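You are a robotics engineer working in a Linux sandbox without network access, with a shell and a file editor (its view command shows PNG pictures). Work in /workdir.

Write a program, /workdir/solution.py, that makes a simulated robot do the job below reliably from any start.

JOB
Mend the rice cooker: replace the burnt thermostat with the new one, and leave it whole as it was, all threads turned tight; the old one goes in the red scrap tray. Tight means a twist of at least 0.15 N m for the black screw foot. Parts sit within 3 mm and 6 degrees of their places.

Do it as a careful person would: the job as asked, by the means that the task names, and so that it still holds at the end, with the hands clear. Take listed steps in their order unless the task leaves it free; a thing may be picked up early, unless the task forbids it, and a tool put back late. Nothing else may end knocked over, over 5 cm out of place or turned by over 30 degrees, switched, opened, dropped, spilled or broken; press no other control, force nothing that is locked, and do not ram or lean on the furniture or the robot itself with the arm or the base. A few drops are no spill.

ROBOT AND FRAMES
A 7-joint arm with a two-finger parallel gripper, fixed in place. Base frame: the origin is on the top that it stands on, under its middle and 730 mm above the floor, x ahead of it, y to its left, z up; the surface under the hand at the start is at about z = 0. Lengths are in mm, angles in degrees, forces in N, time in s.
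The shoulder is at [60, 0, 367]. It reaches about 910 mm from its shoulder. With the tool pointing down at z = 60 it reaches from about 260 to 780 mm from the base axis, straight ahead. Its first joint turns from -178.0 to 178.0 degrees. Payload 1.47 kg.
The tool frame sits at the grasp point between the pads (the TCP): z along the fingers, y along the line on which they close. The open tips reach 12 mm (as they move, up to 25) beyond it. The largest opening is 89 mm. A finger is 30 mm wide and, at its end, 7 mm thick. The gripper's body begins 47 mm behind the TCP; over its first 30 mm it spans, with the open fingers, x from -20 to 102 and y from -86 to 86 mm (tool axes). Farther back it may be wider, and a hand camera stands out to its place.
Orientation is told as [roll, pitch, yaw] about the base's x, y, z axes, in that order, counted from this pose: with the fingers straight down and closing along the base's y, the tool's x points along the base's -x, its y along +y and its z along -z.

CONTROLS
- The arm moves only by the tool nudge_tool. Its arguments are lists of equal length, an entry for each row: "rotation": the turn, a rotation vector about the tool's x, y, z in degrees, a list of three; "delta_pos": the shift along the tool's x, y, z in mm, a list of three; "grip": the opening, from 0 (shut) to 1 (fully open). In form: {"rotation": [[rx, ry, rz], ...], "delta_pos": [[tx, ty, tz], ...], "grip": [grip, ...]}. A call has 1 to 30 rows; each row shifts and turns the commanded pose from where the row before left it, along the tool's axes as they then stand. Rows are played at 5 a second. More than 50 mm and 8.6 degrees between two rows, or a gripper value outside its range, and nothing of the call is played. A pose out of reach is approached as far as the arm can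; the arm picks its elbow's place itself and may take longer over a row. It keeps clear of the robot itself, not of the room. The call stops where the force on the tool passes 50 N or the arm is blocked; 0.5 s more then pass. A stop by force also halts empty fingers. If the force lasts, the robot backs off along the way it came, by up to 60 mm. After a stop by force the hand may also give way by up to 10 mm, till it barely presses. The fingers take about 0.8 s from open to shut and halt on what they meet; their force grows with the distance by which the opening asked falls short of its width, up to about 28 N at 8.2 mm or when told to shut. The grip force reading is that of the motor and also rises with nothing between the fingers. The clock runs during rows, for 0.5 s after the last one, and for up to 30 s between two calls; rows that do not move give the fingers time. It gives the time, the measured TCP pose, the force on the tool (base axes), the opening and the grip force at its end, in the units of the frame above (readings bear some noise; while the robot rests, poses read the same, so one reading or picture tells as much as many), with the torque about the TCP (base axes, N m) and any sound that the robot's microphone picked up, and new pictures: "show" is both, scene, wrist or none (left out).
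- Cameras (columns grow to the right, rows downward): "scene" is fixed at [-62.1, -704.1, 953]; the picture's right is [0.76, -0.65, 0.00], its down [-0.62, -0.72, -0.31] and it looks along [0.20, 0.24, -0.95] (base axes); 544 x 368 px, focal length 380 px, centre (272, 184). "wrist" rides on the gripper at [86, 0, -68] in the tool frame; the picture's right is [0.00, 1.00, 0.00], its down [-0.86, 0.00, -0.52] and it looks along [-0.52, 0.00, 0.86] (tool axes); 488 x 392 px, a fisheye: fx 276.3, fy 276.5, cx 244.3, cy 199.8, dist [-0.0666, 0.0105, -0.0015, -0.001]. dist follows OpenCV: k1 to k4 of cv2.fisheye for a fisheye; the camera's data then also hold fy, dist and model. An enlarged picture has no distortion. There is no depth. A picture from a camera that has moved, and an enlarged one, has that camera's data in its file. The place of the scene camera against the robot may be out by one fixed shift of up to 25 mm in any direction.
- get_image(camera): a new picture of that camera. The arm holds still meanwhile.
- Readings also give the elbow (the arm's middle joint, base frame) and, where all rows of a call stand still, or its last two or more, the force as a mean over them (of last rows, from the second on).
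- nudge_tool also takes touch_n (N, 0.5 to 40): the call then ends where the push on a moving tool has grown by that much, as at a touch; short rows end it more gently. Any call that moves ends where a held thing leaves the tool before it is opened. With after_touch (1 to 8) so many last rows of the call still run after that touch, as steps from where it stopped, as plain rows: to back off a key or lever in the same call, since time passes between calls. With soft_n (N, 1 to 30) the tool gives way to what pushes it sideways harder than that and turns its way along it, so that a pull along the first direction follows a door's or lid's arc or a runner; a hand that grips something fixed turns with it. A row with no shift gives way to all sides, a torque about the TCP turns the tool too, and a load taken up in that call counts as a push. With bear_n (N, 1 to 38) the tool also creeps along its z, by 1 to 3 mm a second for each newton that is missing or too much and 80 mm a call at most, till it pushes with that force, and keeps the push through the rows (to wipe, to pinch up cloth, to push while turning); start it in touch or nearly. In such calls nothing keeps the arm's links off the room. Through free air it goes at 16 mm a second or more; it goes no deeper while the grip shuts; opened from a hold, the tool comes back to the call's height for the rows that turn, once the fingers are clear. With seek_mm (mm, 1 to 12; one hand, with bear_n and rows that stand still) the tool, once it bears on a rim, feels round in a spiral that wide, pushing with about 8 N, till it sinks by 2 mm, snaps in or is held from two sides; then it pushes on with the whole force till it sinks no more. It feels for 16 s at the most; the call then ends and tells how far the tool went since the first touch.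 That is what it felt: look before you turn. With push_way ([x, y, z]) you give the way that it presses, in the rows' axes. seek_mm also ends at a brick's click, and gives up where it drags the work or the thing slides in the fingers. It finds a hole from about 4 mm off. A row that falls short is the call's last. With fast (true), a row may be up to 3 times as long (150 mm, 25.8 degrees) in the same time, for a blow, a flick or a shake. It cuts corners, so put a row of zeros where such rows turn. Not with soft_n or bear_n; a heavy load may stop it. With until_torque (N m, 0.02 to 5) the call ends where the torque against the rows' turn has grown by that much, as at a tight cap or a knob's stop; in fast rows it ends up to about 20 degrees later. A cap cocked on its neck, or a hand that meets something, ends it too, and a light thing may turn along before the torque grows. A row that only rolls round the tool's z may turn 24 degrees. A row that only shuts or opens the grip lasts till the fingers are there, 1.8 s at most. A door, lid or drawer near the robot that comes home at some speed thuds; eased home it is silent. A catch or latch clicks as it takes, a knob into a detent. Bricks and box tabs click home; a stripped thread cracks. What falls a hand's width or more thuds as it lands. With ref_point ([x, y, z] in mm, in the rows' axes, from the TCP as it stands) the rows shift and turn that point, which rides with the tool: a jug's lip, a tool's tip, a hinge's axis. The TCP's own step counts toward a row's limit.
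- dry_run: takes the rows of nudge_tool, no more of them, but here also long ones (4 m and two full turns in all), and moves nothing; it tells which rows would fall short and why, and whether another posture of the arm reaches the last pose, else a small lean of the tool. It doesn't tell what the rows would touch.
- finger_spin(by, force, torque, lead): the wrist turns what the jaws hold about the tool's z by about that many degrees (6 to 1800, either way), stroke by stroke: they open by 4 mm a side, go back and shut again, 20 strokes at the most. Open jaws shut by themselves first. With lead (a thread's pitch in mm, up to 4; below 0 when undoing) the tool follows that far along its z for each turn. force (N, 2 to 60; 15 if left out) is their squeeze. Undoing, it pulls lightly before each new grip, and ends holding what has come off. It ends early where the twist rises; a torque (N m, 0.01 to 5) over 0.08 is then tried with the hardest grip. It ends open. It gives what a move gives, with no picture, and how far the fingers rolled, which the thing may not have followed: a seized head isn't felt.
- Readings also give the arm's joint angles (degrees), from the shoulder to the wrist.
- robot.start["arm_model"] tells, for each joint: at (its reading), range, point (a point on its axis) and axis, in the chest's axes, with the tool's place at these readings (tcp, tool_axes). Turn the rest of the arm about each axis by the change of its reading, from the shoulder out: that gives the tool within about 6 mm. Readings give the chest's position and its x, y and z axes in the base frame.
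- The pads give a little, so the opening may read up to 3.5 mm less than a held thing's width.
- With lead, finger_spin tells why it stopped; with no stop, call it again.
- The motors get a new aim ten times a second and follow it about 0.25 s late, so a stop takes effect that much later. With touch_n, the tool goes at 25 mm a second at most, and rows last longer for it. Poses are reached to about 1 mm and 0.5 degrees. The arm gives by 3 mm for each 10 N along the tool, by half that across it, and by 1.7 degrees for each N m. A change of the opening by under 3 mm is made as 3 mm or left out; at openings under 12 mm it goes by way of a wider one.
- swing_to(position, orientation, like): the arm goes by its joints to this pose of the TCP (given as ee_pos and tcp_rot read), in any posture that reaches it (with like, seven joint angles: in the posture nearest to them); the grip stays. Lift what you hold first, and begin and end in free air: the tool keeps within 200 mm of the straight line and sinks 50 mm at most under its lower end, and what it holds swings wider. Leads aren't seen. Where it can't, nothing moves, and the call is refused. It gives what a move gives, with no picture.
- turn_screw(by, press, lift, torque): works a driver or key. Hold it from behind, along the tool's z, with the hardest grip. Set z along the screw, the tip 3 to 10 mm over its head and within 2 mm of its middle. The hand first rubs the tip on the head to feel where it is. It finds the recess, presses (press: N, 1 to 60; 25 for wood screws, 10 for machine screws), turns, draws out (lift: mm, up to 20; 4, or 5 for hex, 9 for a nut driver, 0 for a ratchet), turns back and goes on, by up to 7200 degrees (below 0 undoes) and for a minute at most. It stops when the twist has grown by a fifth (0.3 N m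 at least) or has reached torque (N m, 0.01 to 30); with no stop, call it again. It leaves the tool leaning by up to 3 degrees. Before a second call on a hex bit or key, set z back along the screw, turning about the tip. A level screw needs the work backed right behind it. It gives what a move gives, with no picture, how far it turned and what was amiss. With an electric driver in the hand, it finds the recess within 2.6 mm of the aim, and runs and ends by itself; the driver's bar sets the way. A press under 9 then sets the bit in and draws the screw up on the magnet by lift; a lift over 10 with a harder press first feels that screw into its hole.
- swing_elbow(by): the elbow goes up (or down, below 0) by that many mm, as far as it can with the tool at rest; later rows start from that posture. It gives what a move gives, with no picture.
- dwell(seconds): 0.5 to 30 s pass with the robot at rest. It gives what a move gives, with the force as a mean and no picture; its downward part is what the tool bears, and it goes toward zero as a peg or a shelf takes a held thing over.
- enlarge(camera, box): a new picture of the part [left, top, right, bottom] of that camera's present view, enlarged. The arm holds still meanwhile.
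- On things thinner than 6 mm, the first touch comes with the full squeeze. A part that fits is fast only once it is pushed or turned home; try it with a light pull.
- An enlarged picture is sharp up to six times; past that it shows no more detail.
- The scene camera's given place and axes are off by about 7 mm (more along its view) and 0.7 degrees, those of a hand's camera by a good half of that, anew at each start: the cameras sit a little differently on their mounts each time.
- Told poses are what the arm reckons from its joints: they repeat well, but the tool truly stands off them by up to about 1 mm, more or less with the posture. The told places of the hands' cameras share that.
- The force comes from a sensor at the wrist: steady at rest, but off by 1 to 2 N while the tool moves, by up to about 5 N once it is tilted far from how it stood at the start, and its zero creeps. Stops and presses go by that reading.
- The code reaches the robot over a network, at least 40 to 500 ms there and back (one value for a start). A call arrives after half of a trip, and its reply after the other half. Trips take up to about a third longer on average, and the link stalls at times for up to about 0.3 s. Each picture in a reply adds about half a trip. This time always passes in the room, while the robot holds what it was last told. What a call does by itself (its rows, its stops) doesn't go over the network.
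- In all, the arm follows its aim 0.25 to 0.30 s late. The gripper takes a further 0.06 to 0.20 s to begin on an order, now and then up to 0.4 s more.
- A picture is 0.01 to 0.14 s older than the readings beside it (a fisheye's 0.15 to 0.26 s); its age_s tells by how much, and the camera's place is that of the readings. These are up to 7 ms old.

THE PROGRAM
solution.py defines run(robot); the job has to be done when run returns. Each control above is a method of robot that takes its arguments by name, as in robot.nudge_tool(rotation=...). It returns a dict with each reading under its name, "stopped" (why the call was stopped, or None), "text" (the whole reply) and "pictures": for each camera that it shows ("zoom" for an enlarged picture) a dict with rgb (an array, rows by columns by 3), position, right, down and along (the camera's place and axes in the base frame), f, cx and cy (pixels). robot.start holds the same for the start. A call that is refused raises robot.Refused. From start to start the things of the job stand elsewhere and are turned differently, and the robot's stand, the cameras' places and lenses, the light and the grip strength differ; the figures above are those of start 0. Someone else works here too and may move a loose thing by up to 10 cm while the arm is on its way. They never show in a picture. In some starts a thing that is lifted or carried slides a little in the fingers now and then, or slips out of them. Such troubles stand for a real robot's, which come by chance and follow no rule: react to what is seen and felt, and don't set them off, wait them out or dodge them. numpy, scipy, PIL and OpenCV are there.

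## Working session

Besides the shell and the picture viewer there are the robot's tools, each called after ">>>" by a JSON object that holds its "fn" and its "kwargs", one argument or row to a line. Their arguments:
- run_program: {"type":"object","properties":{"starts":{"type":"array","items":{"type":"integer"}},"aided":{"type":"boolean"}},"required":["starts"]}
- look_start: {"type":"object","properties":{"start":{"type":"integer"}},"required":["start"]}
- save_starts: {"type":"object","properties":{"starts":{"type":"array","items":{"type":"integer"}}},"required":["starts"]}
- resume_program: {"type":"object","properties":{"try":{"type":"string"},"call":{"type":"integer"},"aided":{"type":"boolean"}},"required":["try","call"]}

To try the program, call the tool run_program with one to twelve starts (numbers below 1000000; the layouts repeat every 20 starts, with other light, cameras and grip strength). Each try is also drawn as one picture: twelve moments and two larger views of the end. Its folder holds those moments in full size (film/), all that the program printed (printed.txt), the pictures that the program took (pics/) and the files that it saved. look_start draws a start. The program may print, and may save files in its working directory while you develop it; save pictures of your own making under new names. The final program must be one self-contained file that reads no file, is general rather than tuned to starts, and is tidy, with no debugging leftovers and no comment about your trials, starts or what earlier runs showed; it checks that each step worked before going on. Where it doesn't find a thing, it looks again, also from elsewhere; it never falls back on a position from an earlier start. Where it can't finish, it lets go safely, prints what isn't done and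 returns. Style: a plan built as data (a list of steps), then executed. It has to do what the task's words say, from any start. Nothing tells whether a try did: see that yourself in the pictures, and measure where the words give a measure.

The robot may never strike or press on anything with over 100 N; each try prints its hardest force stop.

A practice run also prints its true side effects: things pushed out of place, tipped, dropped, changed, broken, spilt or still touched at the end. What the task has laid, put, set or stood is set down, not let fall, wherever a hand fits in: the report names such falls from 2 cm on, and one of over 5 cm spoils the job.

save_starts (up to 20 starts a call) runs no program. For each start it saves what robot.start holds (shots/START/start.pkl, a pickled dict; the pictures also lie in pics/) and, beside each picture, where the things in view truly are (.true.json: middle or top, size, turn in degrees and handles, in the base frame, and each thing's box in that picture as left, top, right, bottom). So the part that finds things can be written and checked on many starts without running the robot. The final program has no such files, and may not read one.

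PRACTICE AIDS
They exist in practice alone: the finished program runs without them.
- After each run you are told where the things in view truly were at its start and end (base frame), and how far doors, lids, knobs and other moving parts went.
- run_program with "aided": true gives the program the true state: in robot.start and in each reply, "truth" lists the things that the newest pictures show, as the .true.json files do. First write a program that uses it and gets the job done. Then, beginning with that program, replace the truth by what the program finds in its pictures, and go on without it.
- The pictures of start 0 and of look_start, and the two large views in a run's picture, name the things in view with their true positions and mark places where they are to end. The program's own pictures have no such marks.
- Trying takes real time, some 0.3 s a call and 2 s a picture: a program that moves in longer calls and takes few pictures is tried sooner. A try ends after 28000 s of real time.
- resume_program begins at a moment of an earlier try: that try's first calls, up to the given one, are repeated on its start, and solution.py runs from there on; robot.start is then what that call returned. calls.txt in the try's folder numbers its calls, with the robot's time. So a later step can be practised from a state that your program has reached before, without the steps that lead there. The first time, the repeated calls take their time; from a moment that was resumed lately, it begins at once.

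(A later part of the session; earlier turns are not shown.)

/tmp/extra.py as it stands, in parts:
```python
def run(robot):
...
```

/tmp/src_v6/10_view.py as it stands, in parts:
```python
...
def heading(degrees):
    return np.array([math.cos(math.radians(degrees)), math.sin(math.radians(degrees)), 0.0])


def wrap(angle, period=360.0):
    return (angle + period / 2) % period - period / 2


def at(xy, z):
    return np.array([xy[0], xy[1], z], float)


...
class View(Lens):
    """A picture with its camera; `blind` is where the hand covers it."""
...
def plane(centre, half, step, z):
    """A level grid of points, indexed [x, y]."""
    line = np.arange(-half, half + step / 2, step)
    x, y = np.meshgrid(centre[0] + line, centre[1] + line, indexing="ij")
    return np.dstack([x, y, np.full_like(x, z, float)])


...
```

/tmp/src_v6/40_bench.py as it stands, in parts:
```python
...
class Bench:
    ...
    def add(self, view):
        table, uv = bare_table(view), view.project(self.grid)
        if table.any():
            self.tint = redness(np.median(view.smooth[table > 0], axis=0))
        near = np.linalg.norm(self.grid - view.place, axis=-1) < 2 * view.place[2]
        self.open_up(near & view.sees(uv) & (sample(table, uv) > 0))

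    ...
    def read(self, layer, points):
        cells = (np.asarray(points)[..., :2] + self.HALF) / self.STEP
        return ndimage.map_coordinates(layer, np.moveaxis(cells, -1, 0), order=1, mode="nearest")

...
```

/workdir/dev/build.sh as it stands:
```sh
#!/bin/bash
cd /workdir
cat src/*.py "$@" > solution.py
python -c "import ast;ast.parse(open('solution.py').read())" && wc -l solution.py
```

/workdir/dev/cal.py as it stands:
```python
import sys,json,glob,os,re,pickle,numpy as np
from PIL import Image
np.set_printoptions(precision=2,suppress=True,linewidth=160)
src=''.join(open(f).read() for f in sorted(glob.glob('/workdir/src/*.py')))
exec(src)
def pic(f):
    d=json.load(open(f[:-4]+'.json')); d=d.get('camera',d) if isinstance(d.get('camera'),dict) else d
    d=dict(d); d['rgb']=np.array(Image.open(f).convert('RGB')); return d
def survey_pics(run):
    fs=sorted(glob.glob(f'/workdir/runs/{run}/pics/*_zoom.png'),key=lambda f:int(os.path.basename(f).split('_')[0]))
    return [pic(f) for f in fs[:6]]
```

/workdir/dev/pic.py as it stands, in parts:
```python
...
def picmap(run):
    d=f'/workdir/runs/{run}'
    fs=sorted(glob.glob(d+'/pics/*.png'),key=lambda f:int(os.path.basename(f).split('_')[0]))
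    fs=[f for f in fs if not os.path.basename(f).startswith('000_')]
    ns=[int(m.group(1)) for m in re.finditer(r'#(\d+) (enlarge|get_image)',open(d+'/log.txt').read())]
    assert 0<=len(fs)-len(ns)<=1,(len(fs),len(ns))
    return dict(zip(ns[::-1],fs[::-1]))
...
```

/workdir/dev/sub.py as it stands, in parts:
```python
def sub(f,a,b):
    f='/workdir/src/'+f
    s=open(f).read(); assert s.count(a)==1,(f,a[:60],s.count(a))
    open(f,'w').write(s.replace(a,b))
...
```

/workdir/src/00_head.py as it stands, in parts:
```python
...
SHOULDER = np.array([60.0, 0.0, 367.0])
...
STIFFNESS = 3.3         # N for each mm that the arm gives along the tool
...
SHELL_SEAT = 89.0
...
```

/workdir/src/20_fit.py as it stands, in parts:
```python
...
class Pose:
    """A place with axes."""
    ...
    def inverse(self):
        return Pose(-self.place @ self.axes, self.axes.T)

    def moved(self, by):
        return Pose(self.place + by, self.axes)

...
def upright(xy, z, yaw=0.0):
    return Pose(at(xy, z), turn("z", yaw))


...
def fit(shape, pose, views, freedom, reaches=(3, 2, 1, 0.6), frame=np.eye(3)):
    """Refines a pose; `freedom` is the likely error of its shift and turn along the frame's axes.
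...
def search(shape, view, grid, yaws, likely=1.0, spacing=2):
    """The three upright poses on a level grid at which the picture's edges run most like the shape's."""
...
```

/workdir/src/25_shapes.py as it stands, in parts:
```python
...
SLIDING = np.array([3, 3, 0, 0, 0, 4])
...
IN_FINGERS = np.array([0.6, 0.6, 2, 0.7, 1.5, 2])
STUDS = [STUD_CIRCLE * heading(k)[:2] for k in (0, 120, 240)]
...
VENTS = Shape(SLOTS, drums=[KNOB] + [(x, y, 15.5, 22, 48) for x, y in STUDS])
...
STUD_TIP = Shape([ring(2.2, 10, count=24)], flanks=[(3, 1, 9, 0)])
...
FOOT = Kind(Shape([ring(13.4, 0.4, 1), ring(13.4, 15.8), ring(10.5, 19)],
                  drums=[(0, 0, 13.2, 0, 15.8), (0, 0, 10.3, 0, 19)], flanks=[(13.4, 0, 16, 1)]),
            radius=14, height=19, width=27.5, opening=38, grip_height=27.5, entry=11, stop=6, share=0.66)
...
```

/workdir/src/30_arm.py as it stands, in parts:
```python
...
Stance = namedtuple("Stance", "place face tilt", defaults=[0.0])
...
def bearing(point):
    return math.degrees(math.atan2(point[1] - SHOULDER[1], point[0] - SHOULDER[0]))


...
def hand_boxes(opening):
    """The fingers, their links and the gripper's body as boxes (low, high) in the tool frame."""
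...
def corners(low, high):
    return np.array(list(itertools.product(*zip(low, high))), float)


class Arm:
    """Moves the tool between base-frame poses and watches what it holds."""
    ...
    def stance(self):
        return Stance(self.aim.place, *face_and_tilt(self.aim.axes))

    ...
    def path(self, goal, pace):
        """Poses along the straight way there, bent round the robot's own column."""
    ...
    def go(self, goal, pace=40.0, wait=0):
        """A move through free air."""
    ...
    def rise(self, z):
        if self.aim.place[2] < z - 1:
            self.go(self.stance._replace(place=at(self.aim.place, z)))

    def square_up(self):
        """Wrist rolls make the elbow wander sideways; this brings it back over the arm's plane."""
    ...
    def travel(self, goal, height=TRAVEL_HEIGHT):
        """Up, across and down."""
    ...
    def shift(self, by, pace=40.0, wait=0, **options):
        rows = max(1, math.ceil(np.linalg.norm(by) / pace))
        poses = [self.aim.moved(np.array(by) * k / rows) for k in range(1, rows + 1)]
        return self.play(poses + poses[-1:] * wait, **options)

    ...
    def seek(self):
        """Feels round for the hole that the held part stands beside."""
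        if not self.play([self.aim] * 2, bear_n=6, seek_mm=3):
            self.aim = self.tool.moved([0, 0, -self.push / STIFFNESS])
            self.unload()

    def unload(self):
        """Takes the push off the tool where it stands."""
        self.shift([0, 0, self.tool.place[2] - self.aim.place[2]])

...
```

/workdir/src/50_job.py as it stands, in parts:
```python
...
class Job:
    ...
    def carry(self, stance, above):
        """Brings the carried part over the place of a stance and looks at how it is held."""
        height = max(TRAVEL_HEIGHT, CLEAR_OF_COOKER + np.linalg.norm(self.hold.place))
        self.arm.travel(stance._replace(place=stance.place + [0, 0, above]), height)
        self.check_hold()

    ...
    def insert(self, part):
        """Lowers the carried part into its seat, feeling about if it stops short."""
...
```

```bash
cd /workdir && python - <<'E'
import glob
for pre in ('032','033','035'):
    out=[]
    for f in sorted(glob.glob(f'/workdir/runs/{pre}_*/calls.txt')):
        s=''.join('e' if 'enlarge' in l else 'g' if 'get_image' in l else 'n' for l in open(f))
        import re
        parts=re.split(r'n{28,}',s)
        out.append(f.split('/')[-2][-3:]+':'+','.join(str(p.count('e')) for p in parts[-3:-1]))
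    print(pre,' '.join(out))
E
grep -B14 -A3 "seek_mm" runs/035_start232/log.txt | sed -n 19,40p | cut -c1-200;  grep -B12 -A3 "seek_mm" runs/035_start229/log.txt | sed -n 1,16p | cut -c1-200
```

```text
032 200:8,8 201:8,8 202:8,8 203:8,12 204:8,9 205:8,8 206:8,8 207:8,8 208:8,8 209:8,8 210:8,8 211:8,8
033 212:10,3 213:9,8 214:8,8 215:8,8 216:9,8 217:8,8 218:8,8 219:8,8 220:8,8 221:8,8 222:9,8 223:8,8
035 212:8,9 224:8,8 225:8,8 226:8,9 227:9,8 228:8,8 229:8,8 230:8,9 231:9,8 232:9,9 233:8,9 234:9,9
--
   #569 nudge n3 t1110 p[366.6 -101.8 173.4] r[-0.2 0.2 -55.0] F[0.1 -1.1 1.0] Tz0.02 w27.9 g27.4 j3 6 j7 -145   
   #570 enlarge [187, 208, 294, 315]
  HOLD foot #570 share 0.90 hold [-0.47 0.14 26.91] change [-0.21 0.14 -0.88] rot [0.0 0.4 -0.0] world [366.85 -102.08 146.48] yaw 45.3 lean 0.3 
 > start_thread ['foot 3']
 > insert ['foot 3']
   #571 enlarge [110, 0, 450, 340]
  COOKER [350.98 -44.43 89.00] yaw 45.4 lean 0.0 shares [0.99, 0.14]
   #572 nudge n5 t1113 p[366.0 -101.4 153.0] r[-0.2 -0.2 -55.0] F[0.2 -1.1 0.9] Tz0.02 w27.9 g27.7 j3 6 j7 -144   
   #573 nudge n5 t1115 p[366.7 -102.2 152.9] r[0.3 0.3 -54.5] F[0.1 -0.9 0.9] Tz0.02 w27.9 g27.7 j3 6 j7 -146   
   #574 nudge n5 t1117 p[367.0 -101.1 153.0] r[-0.2 -0.2 -55.0] F[0.2 -1.2 0.9] Tz0.02 w27.9 g27.5 j3 6 j7 -144   
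   #575 nudge n15 t1119 p[366.7 -101.0 148.4] r[-0.2 -0.2 -55.0] F[0.1 -1.1 1.2] Tz0.01 w27.9 g28.1 j3 6 j7 -144 {'touch_n': 3.0} stopped in row 6: the force on the tool changed by as much a 
   #576 nudge n11 t1120 p[366.8 -101.0 148.4] r[-0.2 -0.2 -55.0] F[0.1 -1.1 1.3] Tz0.02 w27.9 g28.0 j3 6 j7 -144 {'touch_n': 3.0} stopped in row 3: the force on the tool changed by as much a 
   #577 enlarge [187, 209, 295, 317]
  HOLD foot #577 share 0.84 hold [-0.43 0.34 27.55] change [0.04 0.20 0.64] rot [0.1 -0.1 -0.0] world [367.30 -101.29 120.85] yaw 45.3 lean 0.3 
   #578 nudge n2 t1139 p[364.7 -98.1 145.8] r[-0.6 -0.7 -55.0] F[0.7 -2.4 6.5] Tz-0.04 w26.9 g27.8 j3 5 j7 -142 {'bear_n': 6, 'seek_mm': 3}  
   #579 nudge n1 t1140 p[364.8 -98.0 145.8] r[-0.8 -0.6 -55.6] F[-6.5 -14.6 3.5] Tz-0.04 w26.9 g27.6 j3 5 j7 -141   
   #580 nudge n1 t1141 p[364.8 -98.0 145.8] r[-0.8 -0.7 -55.6] F[-7.5 -13.8 6.0] Tz-0.04 w26.9 g27.8 j3 5 j7 -141   
   #581 nudge n12 t1146 p[363.6 -102.8 144.9] r[-0.9 1.2 20.4] F[-11.7 -24.1 7.5] Tz-0.04 w26.9 g28.5 j3 24 j7 140 {'until_torque': 0.15}  
   #321 nudge n4 t511 p[266.2 -329.9 127.3] r[-0.1 -0.2 79.7] F[0.2 0.0 -0.2] Tz0.02 w39.7 g27.7 j3 12 j7 45   
   #322 enlarge [168, 208, 302, 342]
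  HOLD new #322 share 0.88 hold [0.69 -0.31 33.56] change [0.14 -0.31 -0.44] rot [0.0 0.4 0.1] world [266.46 -330.53 93.74] yaw -0.4 lean 0.4 
 > insert ['new thermostat']
   #323 enlarge [65, 52, 405, 392]
  COOKER [266.00 -329.62 89.00] yaw -0.1 lean 0.0 shares [0.14, 0.84]
   #324 nudge n5 t513 p[266.6 -329.0 107.8] r[-0.1 -0.1 79.7] F[-0.1 0.0 0.0] Tz0.01 w39.7 g27.8 j3 11 j7 46   
   #325 nudge n5 t514 p[265.8 -328.9 107.4] r[-0.1 -0.1 80.2] F[-0.2 0.2 0.4] Tz0.02 w39.7 g28.0 j3 11 j7 46   
   #326 nudge n12 t516 p[265.8 -329.9 106.7] r[-0.1 0.0 80.2] F[-0.6 -1.7 1.3] Tz0.01 w39.7 g28.3 j3 11 j7 46 {'touch_n': 3.0} stopped in row 4: the force on the tool changed by as much a 
   #327 nudge n11 t517 p[265.7 -329.7 106.9] r[-0.1 -0.1 80.3] F[-0.5 -1.0 1.1] Tz0.01 w39.7 g28.4 j3 11 j7 46 {'touch_n': 3.0} stopped in row 3: the force on the tool changed by as much a 
   #328 enlarge [167, 208, 301, 342]
  HOLD new #328 share 0.49 hold [0.53 -0.32 33.46] change [-0.16 -0.01 -0.10] rot [0.0 -0.3 0.2] world [265.99 -330.23 73.44] yaw -0.0 lean 0.2 
   #329 nudge n2 t521 p[265.3 -331.9 98.9] r[-0.1 0.1 80.5] F[-1.4 -1.1 4.0] Tz0.01 w39.7 g28.0 j3 10 j7 46 {'bear_n': 6, 'seek_mm': 3} stopped in row 2: it sank and bears again, or is held from t 
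 > release []
   #330 nudge n1 t522 p[265.3 -331.9 98.8] r[-0.1 0.1 80.5] F[-0.3 0.2 0.7] Tz0.01 w51.6 g0.1 j3 10 j7 46   
   #331 nudge n3 t523 p[265.4 -332.2 190.4] r[-0.2 0.1 80.5] F[0.1 0.1 0.6] Tz0.01 w51.6 g0.0 j3 12 j7 41   
```

```bash
cd /workdir && cat > /tmp/t8.py <<'E'
exec(open('/workdir/dev/cal.py').read())
sys.path.insert(0,'/workdir/dev'); from pic import picmap
from multiprocessing import Pool
OLD={}; exec(''.join(open(f).read() for f in sorted(glob.glob('/tmp/src_v6/*.py'))),OLD)
CAM=Pose((86,0,-68),np.array([[0,1,0],[-0.8555,0,-0.5177],[-0.5177,0,0.8555]]).T)
def mk(f,m,w):
    p=pic(f); L=View(p); tool=Pose(L.told_place,L.told_axes)@CAM.inverse()
    return View(p,m,[tool.carry(corners(*b)) for b in hand_boxes(w)]),tool
def one(run):
    S=pickle.load(open(f'/workdir/runs/{run}/states.pkl','rb')); cooker=Pose(*S[0]['cooker']); new=S[0]['mount']
    views=[OLD['View'](p) for p in survey_pics(run)]
    poses=[]
    for v in views:
        st=OLD['search'](OLD['CLOSED_SHELL'],v,plane(cooker.place,12,1.5,SHELL_SEAT),cooker.yaw+np.arange(-2,2.1,2))
        poses.append(OLD['best_of']([OLD['fit'](OLD['CLOSED_SHELL'],s,[v],[3,3,6,0,0,3]) for s in st])[0])
    old=OLD['calibrate'](OLD['VENTS'],poses,views)[0]
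    pm=picmap(run); L=open(f'/workdir/runs/{run}/log.txt').read(); out=[]
    for seg in L.split(' > screw_on')[1:]:
        if ' > insert' not in seg: continue
        k=int(re.search(r"foot (\d)",seg).group(1))-1
        pre,post=seg.split(' > insert')[:2]
        en=[int(x) for x in re.findall(r'#(\d+) enlarge',pre)]; D=int(re.search(r'#(\d+) enlarge',post).group(1))
        res=[]
        for m in (old,new):
            A=fit(VENTS,cooker,[mk(pm[en[0]],m,38)[0]],SLIDING*.5)[0]
            B=fit(STUD_TIP,A@upright(STUDS[k],23),[mk(pm[en[2]],m,38)[0]],[1.5,1.5,0,0,0,0],(1.5,1,.6))[0]
            v,tool=mk(pm[en[-1]],m,27.5); g=tool.carry([0,0,27.5])
            C=fit(FOOT.shape,upright(g,g[2]),[v],IN_FINGERS*[1,1,1,1,1,0],(2,1,.6),tool.axes)[0]
            Dp=fit(VENTS,cooker,[mk(pm[D],m,27.5)[0]],SLIDING*.5)[0]
            res.append((Dp@A.inverse()@B).place[:2]-(C.place-tool.place)[:2])
        out.append(f"{'SEEK' if 'seek_mm' in seg else '    '} {np.linalg.norm(res[0]-res[1]):.2f}")
    return run[-3:],new-old,out
with Pool(8) as pool:
    for r in pool.map(one,[f.split('/')[-1] for f in sorted(glob.glob('/workdir/runs/035_*'))]): print(*r)
E
python /tmp/t8.py
```

```text
212 [ 3.23  0.17 -0.19  0.1  -1.1   2.55] ['SEEK 0.84', '     0.51', 'SEEK 0.19']
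224 [-1.44  0.15 -0.2   0.06  0.47 -0.93] ['     0.14', '     0.17', '     0.08']
225 [ 0.38 -0.01 -0.02 -0.   -0.13  0.29] ['     0.07', '     0.06', '     0.03']
226 [-0.02 -0.02 -0.02 -0.01  0.01 -0.04] ['     0.03', '     0.02', 'SEEK 0.01']
227 [ 0.59 -0.08 -0.12 -0.02 -0.2   0.5 ] ['SEEK 0.16', 'SEEK 0.23', '     0.07']
228 [ 0.95 -0.04  0.05  0.   -0.29  0.68] ['     0.19', '     0.20', '     0.08']
229 [ 0.64  0.05  0.04  0.01 -0.21  0.51] ['SEEK 0.13', '     0.16', '     0.05']
230 [-0.12  0.03 -0.05  0.    0.04 -0.13] ['SEEK 0.08', '     0.02', 'SEEK 0.02']
231 [ 0.25 -0.03 -0.09 -0.01 -0.08  0.2 ] ['     0.02', 'SEEK 0.01', '     0.06']
232 [-1.1  -0.05 -0.05 -0.01  0.38 -0.87] ['     0.18', 'SEEK 0.17', 'SEEK 0.13']
233 [-0.22  0.01 -0.08 -0.    0.08 -0.21] ['SEEK 0.09', '     0.06', 'SEEK 0.04']
234 [ 0.6   0.03 -0.02  0.02 -0.21  0.48] ['SEEK 0.11', 'SEEK 0.12', 'SEEK 0.06']
```

```bash
cd /workdir && python - <<'E'
import re,glob,numpy as np
for f in sorted(glob.glob('/workdir/runs/03[25]_*/log.txt')):
    L=[l for l in open(f).read().splitlines() if ' F[' in l]
    for i,l in enumerate(L):
        if 'seek_mm' in l:
            F=lambda s: re.search(r' F(\[.*?\])',s).group(1)
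            T=lambda s: int(re.search(r' t(\d+) ',s).group(1))
            print(f.split('/')[-2][-3:],T(l)-T(L[i-1]),'s',F(l),F(L[i+1]),F(L[i+2]),F(L[i+3]),l.split('}')[1][:40])
E
grep -h -B1 "fingers didn't close" runs/035_*/log.txt | grep -v '^--' | cut -c1-130; grep -A9 -B7 "!! put_in shell: the fingers" runs/035_start212/log.txt | cut -c1-150
```

```text
204 6 s [0.7 0.7 4.7] [-0.7 1.3 2.2] [0.1 0.1 2.9] [1.3 -1.3 -2.3]  stopped in row 2: it sank and bears aga
204 7 s [-0.6 1.0 5.1] [-1.0 1.5 2.1] [-2.4 -1.7 2.3] [-2.5 -0.3 0.7]  stopped in row 2: it sank and bears aga
205 8 s [0.1 -0.7 5.2] [-0.6 0.0 3.1] [-1.9 -1.6 4.4] [-0.9 -3.3 -0.8]  stopped in row 2: it sank and bears aga
208 18 s [0.6 -0.7 4.6] [6.2 -1.7 -2.0] [5.7 -0.4 0.7] [5.1 1.3 4.2]   
210 9 s [-1.3 0.1 5.7] [-0.7 -1.0 2.5] [-1.5 -0.3 2.4] [0.0 0.4 0.2]  stopped in row 2: it sank and bears aga
212 18 s [0.9 -0.5 5.3] [-3.0 2.9 3.2] [0.1 0.4 0.3] [0.2 0.0 0.3]   
212 5 s [-0.8 -1.3 5.7] [-0.8 -0.4 3.2] [-1.3 -0.8 4.7] [2.1 -0.7 -2.5]  stopped in row 2: it sank and bears aga
212 6 s [-1.1 0.2 6.0] [-0.8 0.1 3.5] [0.4 0.0 3.4] [1.4 -0.3 0.7]  stopped in row 2: it sank and bears aga
226 7 s [-1.3 -0.2 5.5] [-1.2 0.8 2.8] [-1.2 0.3 2.9] [-0.7 -0.6 0.5]  stopped in row 2: it sank and bears aga
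227 6 s [0.1 1.0 5.8] [-1.1 0.5 3.0] [0.0 0.5 3.2] [0.4 -0.3 0.7]  stopped in row 2: it sank and bears aga
227 7 s [0.8 0.7 5.6] [-0.3 0.6 2.8] [-0.5 0.2 2.8] [0.0 -0.7 0.5]  stopped in row 2: it sank and bears aga
229 4 s [-1.4 -1.1 4.0] [-0.3 0.2 0.7] [0.1 0.1 0.6] [-0.2 0.1 0.4]  stopped in row 2: it sank and bears aga
229 6 s [0.6 1.2 6.1] [-1.0 1.0 3.4] [-0.3 1.2 3.3] [0.5 0.3 0.7]  stopped in row 2: it sank and bears aga
230 9 s [-1.5 0.4 5.4] [-0.9 -0.3 2.2] [1.4 -0.5 2.0] [3.1 -0.0 -1.3]  stopped in row 2: it sank and bears aga
230 8 s [-0.3 0.0 5.5] [-1.1 -0.6 2.6] [-0.9 -1.7 2.6] [3.0 -1.2 -1.0]  stopped in row 2: it sank and bears aga
231 7 s [-1.4 -0.1 6.0] [-0.7 -0.1 2.9] [-2.1 0.3 4.5] [0.6 0.9 0.8]  stopped in row 2: it sank and bears aga
232 6 s [-1.2 -1.1 6.7] [-1.1 -0.4 3.8] [-2.5 2.1 4.3] [0.1 1.9 -1.1]  stopped in row 2: it sank and bears aga
232 19 s [0.7 -2.4 6.5] [-6.5 -14.6 3.5] [-7.5 -13.8 6.0] [-11.7 -24.1 7.5]   
233 7 s [-0.7 -0.3 5.9] [-1.1 -0.9 3.0] [1.7 -0.7 3.0] [3.1 -0.2 -0.6]  stopped in row 2: it sank and bears aga
233 6 s [-0.5 -1.1 6.0] [-0.6 -0.7 2.8] [1.0 -1.9 2.8] [3.7 -1.6 -0.9]  stopped in row 2: it sank and bears aga
234 15 s [0.2 -1.3 4.8] [-0.1 -0.0 -0.1] [0.1 -0.2 -0.3] [-0.1 0.1 -0.2]  stopped in row 2: it sank and bears aga
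234 7 s [0.1 0.3 5.5] [-1.3 0.6 2.4] [-0.3 0.5 2.3] [0.1 0.0 0.1]  stopped in row 2: it sank and bears aga
234 8 s [0.2 0.7 5.5] [-1.0 1.1 3.0] [-0.9 0.9 3.3] [0.3 -1.3 -2.4]  stopped in row 2: it sank and bears aga
234 8 s [0.7 0.3 5.5] [-0.2 0.3 2.7] [-0.1 0.8 2.7] [0.3 -0.5 0.3]  stopped in row 2: it sank and bears aga
   #409 nudge n3 t636 p[231.5 -265.6 48.5] r[0.0 0.0 90.2] F[0.1 0.2 0.3] Tz0.0 w28.1 g0.0 j3 -6 j7 17   
!! put_in shell: the fingers didn't close on it
   #451 nudge n3 t771 p[95.0 -281.5 28.1] r[0.0 0.0 90.6] F[-0.4 -0.1 0.3] Tz0.0 w15.1 g0.1 j3 1 j7 -38   
!! screw_on foot 1: the fingers didn't close on it
   #339 nudge n3 t595 p[682.8 102.7 33.8] r[-0.1 0.1 -179.6] F[-0.2 -0.2 -0.3] Tz0.03 w27.5 g0.0 j3 -11 j7 1   
!! put_in new thermostat: the fingers didn't close on it
   #340 nudge n3 t548 p[382.2 33.9 33.8] r[0.1 0.1 -147.8] F[-0.0 0.6 0.3] Tz-0.01 w27.7 g0.1 j3 11 j7 9   
!! put_in new thermostat: the fingers didn't close on it
   #395 nudge n3 t773 p[387.5 -230.4 27.7] r[0.1 0.0 169.8] F[-0.0 -0.0 -0.2] Tz0.01 w13.6 g0.1 j3 -6 j7 -37   
!! put_in spring: the fingers didn't close on it
 > pick ['shell']
   #404 nudge n1 t628 p[232.7 -265.1 107.8] r[0.0 -0.3 90.3] F[0.2 0.2 0.4] Tz0.0 w56.1 g0.1 j3 -18 j7 30   
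   #405 nudge n6 t630 p[233.0 -265.5 60.8] r[-0.1 -0.4 90.3] F[0.3 0.0 0.4] Tz-0.01 w56.1 g0.1 j3 -9 j7 19   
   #406 nudge n5 t632 p[232.0 -265.8 61.3] r[0.0 0.0 90.2] F[0.3 0.3 0.2] Tz0.0 w56.1 g0.0 j3 -10 j7 19   
   #407 nudge n4 t633 p[231.5 -265.6 48.4] r[0.0 0.0 90.2] F[0.0 0.3 0.6] Tz0.01 w56.1 g0.0 j3 -6 j7 17 {'touch_n': 3.0}  
   #408 nudge n1 t634 p[231.5 -265.6 48.4] r[0.0 0.0 90.2] F[0.1 0.2 0.3] Tz0.0 w28.1 g0.1 j3 -6 j7 17   
   #409 nudge n3 t636 p[231.5 -265.6 48.5] r[0.0 0.0 90.2] F[0.1 0.2 0.3] Tz0.0 w28.1 g0.0 j3 -6 j7 17   
!! put_in shell: the fingers didn't close on it
 > recover []
   #410 nudge n1 t636 p[231.5 -265.6 48.4] r[0.0 0.0 90.2] F[0.1 0.4 0.2] Tz0.01 w28.1 g0.1 j3 -6 j7 17   
   #411 nudge n1 t638 p[231.5 -265.6 48.4] r[0.0 0.0 90.2] F[0.1 0.2 0.3] Tz0.01 w37.0 g0.1 j3 -6 j7 17   
   #412 nudge n4 t639 p[231.3 -264.7 180.0] r[0.0 0.2 90.2] F[0.5 0.4 0.1] Tz0.01 w37.0 g0.0 j3 -23 j7 40   
 > put_in ['shell']
   #413 nudge n1 t640 p[230.8 -265.2 190.4] r[0.0 0.1 90.2] F[0.2 0.2 0.1] Tz0.0 w37.0 g0.0 j3 -23 j7 40   
   #414 nudge n9 t642 p[347.0 -18.2 189.4] r[0.1 0.2 135.5] F[0.3 0.4 0.2] Tz0.01 w37.0 g0.0 j3 0 j7 41   
   #415 enlarge [116, 14, 423, 320]
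  COOKER [351.95 -44.06 89.00] yaw 45.7 lean 0.0 shares [0.09, 0.84]
```

```bash
cd /workdir && python - <<'E'
exec(open('/workdir/dev/sub.py').read())
sub('30_arm.py','''        """Feels round for the hole that the held part stands beside."""''','''        """Feels round for the hole that the held part stands beside, and gives way to any push that is left."""''')
sub('30_arm.py','''            self.aim = self.tool.moved([0, 0, -self.push / STIFFNESS])
            self.unload()
''','''            self.aim = self.tool.moved([0, 0, -self.push / STIFFNESS])
            self.unload()
            self.shift(at(self.now["ft_force"], 0) / (2 * STIFFNESS))
''')
E
cat > /tmp/extra.py <<'E'
def run(robot):
    def show(tag, o):
        print(tag, o['ee_pos'], o['tcp_rot'], np.round(o['joint angles']).tolist(), o['elbow'], o['grip_width'], o['t'], (o.get('stopped') or '')[:150])
    arm = Arm(robot); arm.opening = 15.5; arm.held = 27.5
    show('start', arm.now)
    arm.square_up(); show('squared', arm.now)
    arm.travel(Stance(at((-3, -270), 70), -20)); show('there', arm.now)
E
dev/build.sh /tmp/extra.py
```

```text
1705 solution.py
```

>>> {"fn": "resume_program", "kwargs": {
  "try": "035_start234",
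  "call": 156
}}

```text
start 234: the program crashed; ended at 315 s after 3 calls; force stops 0; side effects: cooker foot is still touched; picture: runs/037_start234/film.png
truly, at the start (base frame, mm): new thermostat middle [79.0, -542.0, 14.0], turned -18.0 degrees; cream base shell middle [267.0, -380.0, 107.0], turned -90.0 degrees; black screw foot middle [327.0, -380.0, 121.0], turned -90.0 degrees; black screw foot middle [237.0, -432.0, 121.0], turned -90.0 degrees; black screw foot middle [237.0, -328.0, 121.0], turned -90.0 degrees; scrap tray top [247.0, -567.0, 4.0], turned -129.0 degrees
truly, at the end (base frame, mm): new thermostat middle [79.0, -542.0, 14.0], turned -18.0 degrees; cream base shell middle [267.0, -380.0, 107.0], turned -90.0 degrees; metal bridge middle [267.0, -380.0, 103.0], turned -90.0 degrees; black screw foot middle [97.0, -270.0, 10.0], turned -141.0 degrees; black screw foot middle [237.0, -432.0, 121.0], turned -90.0 degrees; black screw foot middle [77.0, -289.0, 190.0], turned 55.0 degrees; burnt thermostat middle [267.0, -380.0, 78.0], turned -90.0 degrees; scrap tray top [247.0, -567.0, 4.0], turned -129.0 degrees; short white header middle [197.0, -102.0, 18.0], turned -90.0 degrees; green round capacitor middle [251.0, -102.0, 25.0], turned 90.0 degrees; black round capacitor middle [197.0, -34.0, 22.0], turned 0.0 degrees; small teal transformer middle [251.0, -34.0, 22.0], turned -90.0 degrees; red scrap tray middle [247.0, -567.0, 13.0], turned -129.0 degrees; large brown capacitor middle [305.0, -34.0, 32.0], turned 0.0 degrees; black round capacitor middle [359.0, -102.0, 22.0], turned -90.0 degrees; yellow block capacitor middle [359.0, -34.0, 22.0], turned 0.0 degrees
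start [237.5, -327.8, 264.9] [-0.1, 0.0, -70.8] [-155.0, 63.0, 110.0, 137.0, -58.0, 83.0, -125.0] [-150.1, -150.9, 515.0] 27.5 310.9 
squared [237.5, -327.8, 264.9] [-0.1, 0.0, -70.8] [-155.0, 63.0, 110.0, 137.0, -58.0, 83.0, -125.0] [-150.1, -150.9, 515.0] 27.5 310.9 
Traceback (most recent call last):
  File "solution.py", line 1705, in run
    arm.travel(Stance(at((-3, -270), 70), -20)); show('there', arm.now)
    ~~~~~~~~~~^^^^^^^^^^^^^^^^^^^^^^^^^^^^^^^^^
  File "solution.py", line 808, in travel
    self.go(goal._replace(place=at(goal.place, height)))
    ~~~~~~~^^^^^^^^^^^^^^^^^^^^^^^^^^^^^^^^^^^^^^^^^^^^^
  File "solution.py", line 768, in go
    raise Trouble(f"the arm didn't get there ({ended})")
<run_path>.Trouble: the arm didn't get there (out of reach)
```

```bash
cd /workdir && cat > /tmp/extra.py <<'E'
def run(robot):
    def show(tag, o):
        print(tag, o['ee_pos'], o['tcp_rot'], np.round(o['joint angles']).tolist(), o['elbow'], o['grip_width'], o['t'], (o.get('stopped') or '')[:150])
    arm = Arm(robot); arm.opening = 15.5; arm.held = 27.5
    def attempt(tag, roll, shift=(0, 0, 0), j2=0):
        joints = arm.now['joint angles']
        place = np.add(arm.now['ee_pos'], shift)
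        orientation = np.add(arm.now["tcp_rot"], [0, 0, bearing(place) - roll - arm.stance.face])
        try:
            arm.now = robot.swing_to(position=place.tolist(), orientation=wrap(orientation).tolist(), like=[bearing(place), j2, 0, joints[3], 0, joints[5], roll])
            arm.aim = arm.tool
            show(tag, arm.now); return True
        except robot.Refused as e:
            print(tag, 'refused:', e)
    show('start', arm.now)
    if attempt('roll -120', -120) or attempt('roll 0', 0) or attempt('roll -60', -60): return
    for z in (330, 400):
        arm.rise(z); show('risen', arm.now)
        if attempt(f'z {z}', -120) or attempt(f'z {z} roll 0', 0): return
    arm.now = robot.swing_elbow(by=80); arm.aim = arm.tool; show('elbow', arm.now)
    attempt('after elbow', -120)
E
dev/build.sh /tmp/extra.py
```

```text
1719 solution.py
```

>>> {"fn": "resume_program", "kwargs": {
  "try": "035_start234",
  "call": 156
}}

```text
start 234: the program ran to its end; ended at 319 s after 11 calls; force stops 0; side effects: cooker foot is still touched; picture: runs/038_start234/film.png
truly, at the start (base frame, mm): new thermostat middle [79.0, -542.0, 14.0], turned -18.0 degrees; cream base shell middle [267.0, -380.0, 107.0], turned -90.0 degrees; black screw foot middle [327.0, -380.0, 121.0], turned -90.0 degrees; black screw foot middle [237.0, -432.0, 121.0], turned -90.0 degrees; black screw foot middle [237.0, -328.0, 121.0], turned -90.0 degrees; scrap tray top [247.0, -567.0, 4.0], turned -129.0 degrees
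truly, at the end (base frame, mm): new thermostat middle [79.0, -542.0, 14.0], turned -18.0 degrees; cream base shell middle [267.0, -380.0, 107.0], turned -90.0 degrees; black screw foot middle [97.0, -270.0, 10.0], turned -141.0 degrees; black screw foot middle [237.0, -432.0, 121.0], turned -90.0 degrees; black screw foot middle [237.0, -328.0, 381.0], turned 142.0 degrees; scrap tray top [247.0, -567.0, 4.0], turned -129.0 degrees; green round capacitor middle [251.0, -102.0, 25.0], turned 90.0 degrees; short white header middle [197.0, -102.0, 18.0], turned -90.0 degrees
start [237.5, -327.8, 264.9] [-0.1, 0.0, -70.8] [-155.0, 63.0, 110.0, 137.0, -58.0, 83.0, -125.0] [-150.1, -150.9, 515.0] 27.5 310.9 
roll -120 refused: it found no way there; nothing moved
roll 0 refused: it found no way there; nothing moved
roll -60 refused: it found no way there; nothing moved
risen [238.1, -327.5, 329.3] [-0.1, 0.0, -70.7] [-155.0, 62.0, 118.0, 131.0, -51.0, 90.0, -126.0] [-144.0, -146.1, 528.1] 27.5 313.8 
z 330 refused: it found no way there; nothing moved
z 330 roll 0 refused: it found no way there; nothing moved
risen [238.0, -328.0, 399.3] [-0.1, 0.0, -70.8] [-153.0, 59.0, 124.0, 121.0, -46.0, 98.0, -128.0] [-130.0, -144.8, 545.0] 27.5 316.2 
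z 400 refused: it found no way there; nothing moved
z 400 roll 0 refused: it found no way there; nothing moved
elbow [237.9, -328.1, 399.4] [-0.1, 0.0, -70.8] [-172.0, 40.0, 128.0, 124.0, -31.0, 85.0, -142.0] [-96.0, -65.3, 612.0] 27.5 318.6 
after elbow refused: it found no way there; nothing moved
```

```bash
cd /workdir && python - <<'E'
import re,glob
for f in sorted(glob.glob('/workdir/runs/0[23][2456]_*/log.txt')):
    L=open(f).read().splitlines(); out=[]; prev=None
    for i,l in enumerate(L):
        m=re.search(r'#(\d+) (\w+) n\d+ t\d+ p\[(.*?)\].* g([\d.]+) j3 (-?\d+)',l)
        if not m: continue
        z=float(m.group(3).split()[2]); g=float(m.group(4)); j=int(m.group(5))
        if prev and prev[2]>10 and abs(prev[3])>70 and 255<prev[1]<270:
            out.append(f"#{prev[0]} j3 {prev[3]} {'ok->'+str(j) if m.group(2)=='swing' else 'REFUSED'}")
        prev=(m.group(1),z,g,j)
    if out: print(f.split('/')[-2],out)
E
cat > /tmp/extra.py <<'E'
def run(robot):
    def show(tag, o):
        print(tag, o['ee_pos'], o['tcp_rot'], np.round(o['joint angles']).tolist(), o['elbow'], o['grip_width'], o['t'], (o.get('stopped') or '')[:150])
    arm = Arm(robot); arm.opening = 15.5; arm.held = 27.5
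    show('start', arm.now)
    home = arm.stance
    arm.rise(330)
    arm.go(arm.stance._replace(place=at(SHOULDER + 540 * heading(bearing(home.place)), 330))); show('out', arm.now)
    for k in range(2):
        arm.now = robot.swing_elbow(by=150); arm.aim = arm.tool; show('elbow', arm.now)
    arm.travel(Stance(at((-3, -270), 70), -20), 330); show('there', arm.now)
E
dev/build.sh /tmp/extra.py
```

```text
026_start143 ['#159 j3 129 ok->-2']
032_start203 ['#155 j3 132 REFUSED']
032_start206 ['#152 j3 109 REFUSED']
032_start210 ['#157 j3 103 REFUSED']
035_start228 ['#295 j3 -130 REFUSED', '#299 j3 -115 REFUSED']
035_start229 ['#217 j3 101 REFUSED']
035_start230 ['#158 j3 102 REFUSED', '#233 j3 86 ok->5']
035_start233 ['#252 j3 116 REFUSED']
035_start234 ['#156 j3 110 REFUSED', '#158 j3 122 REFUSED']
1709 solution.py
```

>>> {"fn": "resume_program", "kwargs": {
  "try": "035_start234",
  "call": 156
}}

```text
start 234: the program ran to its end; ended at 327 s after 7 calls; force stops 0; side effects: cooker foot is still touched; picture: runs/039_start234/film.png
truly, at the start (base frame, mm): new thermostat middle [79.0, -542.0, 14.0], turned -18.0 degrees; cream base shell middle [267.0, -380.0, 107.0], turned -90.0 degrees; black screw foot middle [327.0, -380.0, 121.0], turned -90.0 degrees; black screw foot middle [237.0, -432.0, 121.0], turned -90.0 degrees; black screw foot middle [237.0, -328.0, 121.0], turned -90.0 degrees; scrap tray top [247.0, -567.0, 4.0], turned -129.0 degrees
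truly, at the end (base frame, mm): new thermostat middle [79.0, -542.0, 14.0], turned -18.0 degrees; cream base shell middle [267.0, -380.0, 107.0], turned -90.0 degrees; black screw foot middle [97.0, -270.0, 10.0], turned -141.0 degrees; black screw foot middle [237.0, -432.0, 121.0], turned -90.0 degrees; black screw foot middle [-2.0, -272.0, 52.0], turned 13.0 degrees; scrap tray top [247.0, -567.0, 4.0], turned -129.0 degrees; short white header middle [197.0, -102.0, 18.0], turned -90.0 degrees; green round capacitor middle [251.0, -102.0, 25.0], turned 90.0 degrees; black round capacitor middle [197.0, -34.0, 22.0], turned 0.0 degrees; small teal transformer middle [251.0, -34.0, 22.0], turned -90.0 degrees; large brown capacitor middle [305.0, -34.0, 32.0], turned 0.0 degrees; red scrap tray middle [247.0, -567.0, 13.0], turned -129.0 degrees; black round capacitor middle [359.0, -102.0, 22.0], turned -90.0 degrees; yellow block capacitor middle [359.0, -34.0, 22.0], turned 0.0 degrees
start [237.5, -327.8, 264.9] [-0.1, 0.0, -70.8] [-155.0, 63.0, 110.0, 137.0, -58.0, 83.0, -125.0] [-150.1, -150.9, 515.0] 27.5 310.9 
out [317.5, -475.5, 328.5] [-0.1, 0.0, -70.8] [-123.0, 55.0, 93.0, 96.0, -55.0, 89.0, -136.0] [-27.0, -228.8, 535.0] 27.5 314.4 
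elbow [317.6, -475.1, 328.6] [0.1, 0.3, -70.6] [-80.0, 14.0, 21.0, 100.0, -5.0, 67.0, -167.0] [98.9, -115.9, 638.2] 27.5 316.8 
elbow [317.5, -475.2, 328.4] [0.1, 0.4, -70.6] [-80.0, 15.0, 21.0, 99.0, -5.0, 67.0, -167.0] [98.9, -115.9, 638.2] 27.5 318.0 
there [-2.6, -271.6, 70.0] [0.2, 0.2, 159.9] [-107.0, 8.0, 3.0, 167.0, -2.0, 5.0, -82.0] [36.1, -89.0, 650.0] 27.5 326.4
```

```bash
cd /workdir && cat src/30_arm.py && cat dev/build.sh && wc -l src/*
```

```text
# ---------------------------------------------------------------- the arm


class Trouble(Exception):
    """A step went wrong in a way that another attempt may mend."""


Stance = namedtuple("Stance", "place face tilt", defaults=[0.0])


def attitude(face, tilt=0.0):
    """Tool axes with the camera side toward `face` and the fingers leaning `tilt` that way."""
    return turn("z", face) @ turn("y", -tilt) @ np.diag([1.0, -1.0, -1.0])


def face_and_tilt(axes):
    return math.degrees(math.atan2(axes[0, 1], -axes[1, 1])), math.degrees(math.asin(axes[2, 0]))


def tool_pose(reading):
    axes = Rotation.from_euler("xyz", reading["tcp_rot"], degrees=True).as_matrix()
    return Pose(reading["ee_pos"], axes @ attitude(180))


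def bearing(point):
    return math.degrees(math.atan2(point[1] - SHOULDER[1], point[0] - SHOULDER[0]))


def wrist_roll(stance):
    return wrap(bearing(stance.place) - stance.face)


def fingertip(opening):
    """How far the tips reach past the TCP; the finger links swing them forward as they shut."""
    return math.sqrt(55.0 ** 2 - (opening / 2 - 8.9) ** 2) - 30.0


def reachable(stance):
    """Whether the arm gets there with some stretch and some wrist roll to spare."""
    along = attitude(stance.face, stance.tilt)[:, 2]
    to_shoulder = SHOULDER - (stance.place - WRIST_TO_TCP * along)
    ahead = to_shoulder @ along
    aside = np.linalg.norm(to_shoulder - ahead * along) - WRIST_OFFSET
    return (math.hypot(ahead, aside) < ARM_LENGTH and apart(stance.place, SHOULDER) > NEAREST
            and abs(wrist_roll(stance)) < ROLL_RANGE)


def hand_boxes(opening):
    """The fingers, their links and the gripper's body as boxes (low, high) in the tool frame."""
    inner, tip = opening / 2 - 0.8, fingertip(opening)
    side = [([-16.5, inner, tip - 16], [16.5, inner + 9.5, tip + 1]),
            ([-16.5, inner, tip - 42], [16.5, inner + 16, tip - 12]),
            ([-19, inner, tip - 62], [19, inner + 34, tip - 36]),
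            ([-20, inner - 20, -75], [20, inner + 42, tip - 56])]
    mirrored = [([low[0], -high[1], low[2]], [high[0], -low[1], high[2]]) for low, high in side]
    return side + mirrored + [([-25, -56, -100], [33, 56, -47])]


def hand_points(opening, wrist=False):
    """Points on the underside of everything from the fingertips up to the flange, or on up the wrist."""
    camera, socket = ([33, -20, -100], [104, 20, -47]), ([-72, -22, -150], [-42, 22, -77])
    boxes = hand_boxes(opening) + [camera, socket, ([-42, -52, -200], [42, 52, -77])]
    boxes += [([-60, -y, -320], [60, y, z]) for y, z in ((50, -140), (90, -200), (110, -260), (90, -320)) if wrist]
    return np.array([(x, y, high[2]) for low, high in boxes
                     for x in np.linspace(low[0], high[0], 7) for y in np.linspace(low[1], high[1], 4)])


def corners(low, high):
    return np.array(list(itertools.product(*zip(low, high))), float)


class Arm:
    """Moves the tool between base-frame poses and watches what it holds."""

    def __init__(self, robot):
        self.robot = robot
        self.now = robot.start
        self.aim = self.tool
        self.opening = FULL_OPENING
        self.held = None
        self.heard = ""
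        self.mount = np.zeros(6)

    @property
    def tool(self):
        return tool_pose(self.now)

    @property
    def stance(self):
        return Stance(self.aim.place, *face_and_tilt(self.aim.axes))

    @property
    def roll(self):
        return self.now["joint angles"][6]

    @property
    def push(self):
        """The upward force on the tool."""
        return self.now.get("mean force", self.now["ft_force"])[2]

    def grips(self, width):
        return self.now["gripper_force"] > 6 and -4.5 < self.now["grip_width"] - width < 2.5

    def play(self, poses, **options):
        """Runs through the poses, a row each. Returns why it ended early, or None."""
        for first in range(0, len(poses), 30):
            chunk = poses[first:first + 30]
            rows = [before.inverse() @ after for before, after in zip([self.aim] + chunk, chunk)]
            self.now = self.robot.nudge_tool(
                rotation=[Rotation.from_matrix(row.axes).as_rotvec(degrees=True).round(5).tolist() for row in rows],
                delta_pos=[row.place.round(5).tolist() for row in rows],
                grip=[min(1.0, self.opening / FULL_OPENING)] * len(rows), **options)
            self.heard += " ".join(text for text in self.now["text"].splitlines() if text.startswith("heard"))
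            ended = self.now["stopped"] or ("out of reach" if "out of reach" in self.now["text"] else None)
            self.aim = self.tool if ended else chunk[-1]
            if self.held and not self.grips(self.held):
                width, self.held = self.held, None
                self.rest(4)
                if not self.grips(width):
                    raise Trouble("it slipped out of the fingers")
                self.held = width
            if ended:
                return ended
        return None

    def rest(self, rows=2):
        self.play([self.aim] * rows)

    def path(self, goal, pace):
        """Poses along the straight way there, bent round the robot's own column."""
        start = self.stance
        level = bearing(start.place) - self.roll
        face0 = level + wrap(start.face - level)
        swing = bearing(start.place) + wrap(bearing(goal.place) - bearing(start.place))
        face1 = swing + wrap(goal.face - swing)
        askew = Rotation.from_matrix(attitude(face0, start.tilt).T @ self.aim.axes).as_rotvec()
        fine = np.linspace(start.place, goal.place, 61)
        out = fine[:, :2] - SHOULDER[:2]
        radius = np.linalg.norm(out, axis=1)
        least = min(NEAREST + 40, radius[0], radius[-1])
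        fine[:, :2] = SHOULDER[:2] + out * (np.maximum(radius, least) / radius)[:, None]
        run = np.concatenate([[0], np.cumsum(np.linalg.norm(np.diff(fine, axis=0), axis=1) + 1e-9)])
        swept = math.hypot(face1 - face0, goal.tilt - start.tilt) + math.degrees(np.linalg.norm(askew))
        rows = max(1, math.ceil(run[-1] / pace), math.ceil(swept / 8))
        return [Pose([np.interp(k * run[-1], run, fine[:, i]) for i in range(3)],
                     attitude(face0 + k * (face1 - face0), start.tilt + k * (goal.tilt - start.tilt))
                     @ Rotation.from_rotvec(askew * (1 - k)).as_matrix()) for k in np.arange(1, rows + 1) / rows]

    def go(self, goal, pace=40.0, wait=0):
        """A move through free air."""
        poses = self.path(goal, pace)
        ended = self.play(poses + poses[-1:] * wait)
        if ended:
            raise Trouble(f"the arm didn't get there ({ended})")
        if np.linalg.norm(self.tool.place - self.aim.place) > 1.8:
            self.aim = Pose(self.tool.place, self.aim.axes)

    def settle(self, goal):
        """Comes down to a stance. The joints stick, so a miss is made up for by coming in the same way again."""
        end = Pose(goal.place, attitude(goal.face, goal.tilt))
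        run_up = np.array([0, 0, 7]) + 2.5 * heading(bearing(goal.place) + 90)
        for _ in range(3):
            poses = self.path(goal._replace(place=goal.place + run_up), 25.0)
            if self.play(poses + [end.moved(k * run_up) for k in (1, 0.5, 0, 0)]):
                raise Trouble("the hand met something")
            miss = end.inverse() @ self.tool
            skew = Rotation.from_matrix(miss.axes).magnitude()
            if np.hypot(*miss.place[:2]) < 0.5 and abs(miss.place[2]) < 1 and skew < 0.009:
                break
            self.aim = self.tool

    def rise(self, z):
        if self.aim.place[2] < z - 1:
            self.go(self.stance._replace(place=at(self.aim.place, z)))

    def square_up(self):
        """Wrist rolls make the elbow wander sideways; this brings it back over the arm's plane."""
        joints = self.now["joint angles"]
        if abs(joints[2]) > (70 if self.held else 45):
            self.rise(SWING_HEIGHT)
            roll = float(np.clip(self.roll, -120, 120))
            orientation = np.add(self.now["tcp_rot"], [0, 0, wrist_roll(self.stance) - roll])
            with contextlib.suppress(self.robot.Refused):
                self.now = self.robot.swing_to(position=self.now["ee_pos"], orientation=wrap(orientation).tolist(),
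                                               like=[bearing(self.aim.place), 0, 0, joints[3], 0, joints[5], roll])
                self.aim = self.tool

    def travel(self, goal, height=TRAVEL_HEIGHT):
        """Up, across and down."""
        height = max(height, goal.place[2])
        self.square_up()
        self.rise(height)
        if height > goal.place[2]:
            self.go(goal._replace(place=at(goal.place, height)))
        self.go(goal, wait=2)

    def shift(self, by, pace=40.0, wait=0, **options):
        rows = max(1, math.ceil(np.linalg.norm(by) / pace))
        poses = [self.aim.moved(np.array(by) * k / rows) for k in range(1, rows + 1)]
        return self.play(poses + poses[-1:] * wait, **options)

    def lower(self, z, pace=1.5):
        """Sinks toward that height; tells whether it came to stand on something before."""
        touched = math.inf
        while self.aim.place[2] > z + 0.2:
            if not self.shift([0, 0, z - self.aim.place[2]], pace, touch_n=3.0):
                return False
            if touched - self.tool.place[2] < 0.5:
                break
            touched, pace = self.tool.place[2], 1.5
        return touched < math.inf

    def seek(self):
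        """Feels round for the hole that the held part stands beside, and gives way to any push that is left."""
        if not self.play([self.aim] * 2, bear_n=6, seek_mm=3):
            self.aim = self.tool.moved([0, 0, -self.push / STIFFNESS])
            self.unload()
            self.shift(at(self.now["ft_force"], 0) / (2 * STIFFNESS))

    def unload(self):
        """Takes the push off the tool where it stands."""
        self.shift([0, 0, self.tool.place[2] - self.aim.place[2]])

    def spin(self, degrees, sink=0.0, pace=23.9, **options):
        """Rolls about the fingers' axis; positive is clockwise seen from above."""
        rows = max(1, math.ceil(abs(degrees) / pace))
        return self.play([Pose(self.aim.place - [0, 0, sink * k], self.aim.axes @ turn("z", degrees * k))
                          for k in np.arange(1, rows + 1) / rows], **options)

    def jaws(self, opening):
        self.held, self.opening = None, opening
        self.rest(1)

    def clasp(self, width):
        """Shuts the fingers on a part of that width."""
        self.jaws(max(0.0, width - 12))
        if not self.grips(width):
            self.rest(3)
        if not self.grips(width):
            raise Trouble("the fingers didn't close on it")
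        self.held = width

    def wrist_lens(self):
        data = self.robot.start["pictures"]["wrist"]
        since = self.tool @ tool_pose(self.robot.start).inverse()
        moved = {key: since.axes @ data[key] for key in ("right", "down", "along")}
        return Lens({**data, **moved, "position": since.carry(data["position"])}, data["rgb"].shape[1::-1], self.mount)

    def view(self, picture):
        return View(picture, self.mount, [self.tool.carry(corners(*box)) for box in hand_boxes(self.now["grip_width"])])

    def look(self):
        return self.view(self.robot.get_image(camera="wrist")["pictures"]["wrist"])

    def look_at(self, point, radius):
        """An enlarged picture of what lies within that radius of the point."""
        lens = self.wrist_lens()
        half = float(np.clip(radius * lens.pixels_per_mm(point), 42, 170))
        middle = np.clip(lens.project(point), half, lens.size - half)
        box = [int(v) for v in (*(middle - half), *(middle + half))]
        return self.view(self.robot.enlarge(camera="wrist", box=box)["pictures"]["zoom"])
#!/bin/bash
cd /workdir
cat src/*.py "$@" > solution.py
python -c "import ast;ast.parse(open('solution.py').read())" && wc -l solution.py
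   70 src/00_head.py
  150 src/10_view.py
  207 src/20_fit.py
  185 src/25_shapes.py
  263 src/30_arm.py
   56 src/40_bench.py
  767 src/50_job.py
 1698 total
```

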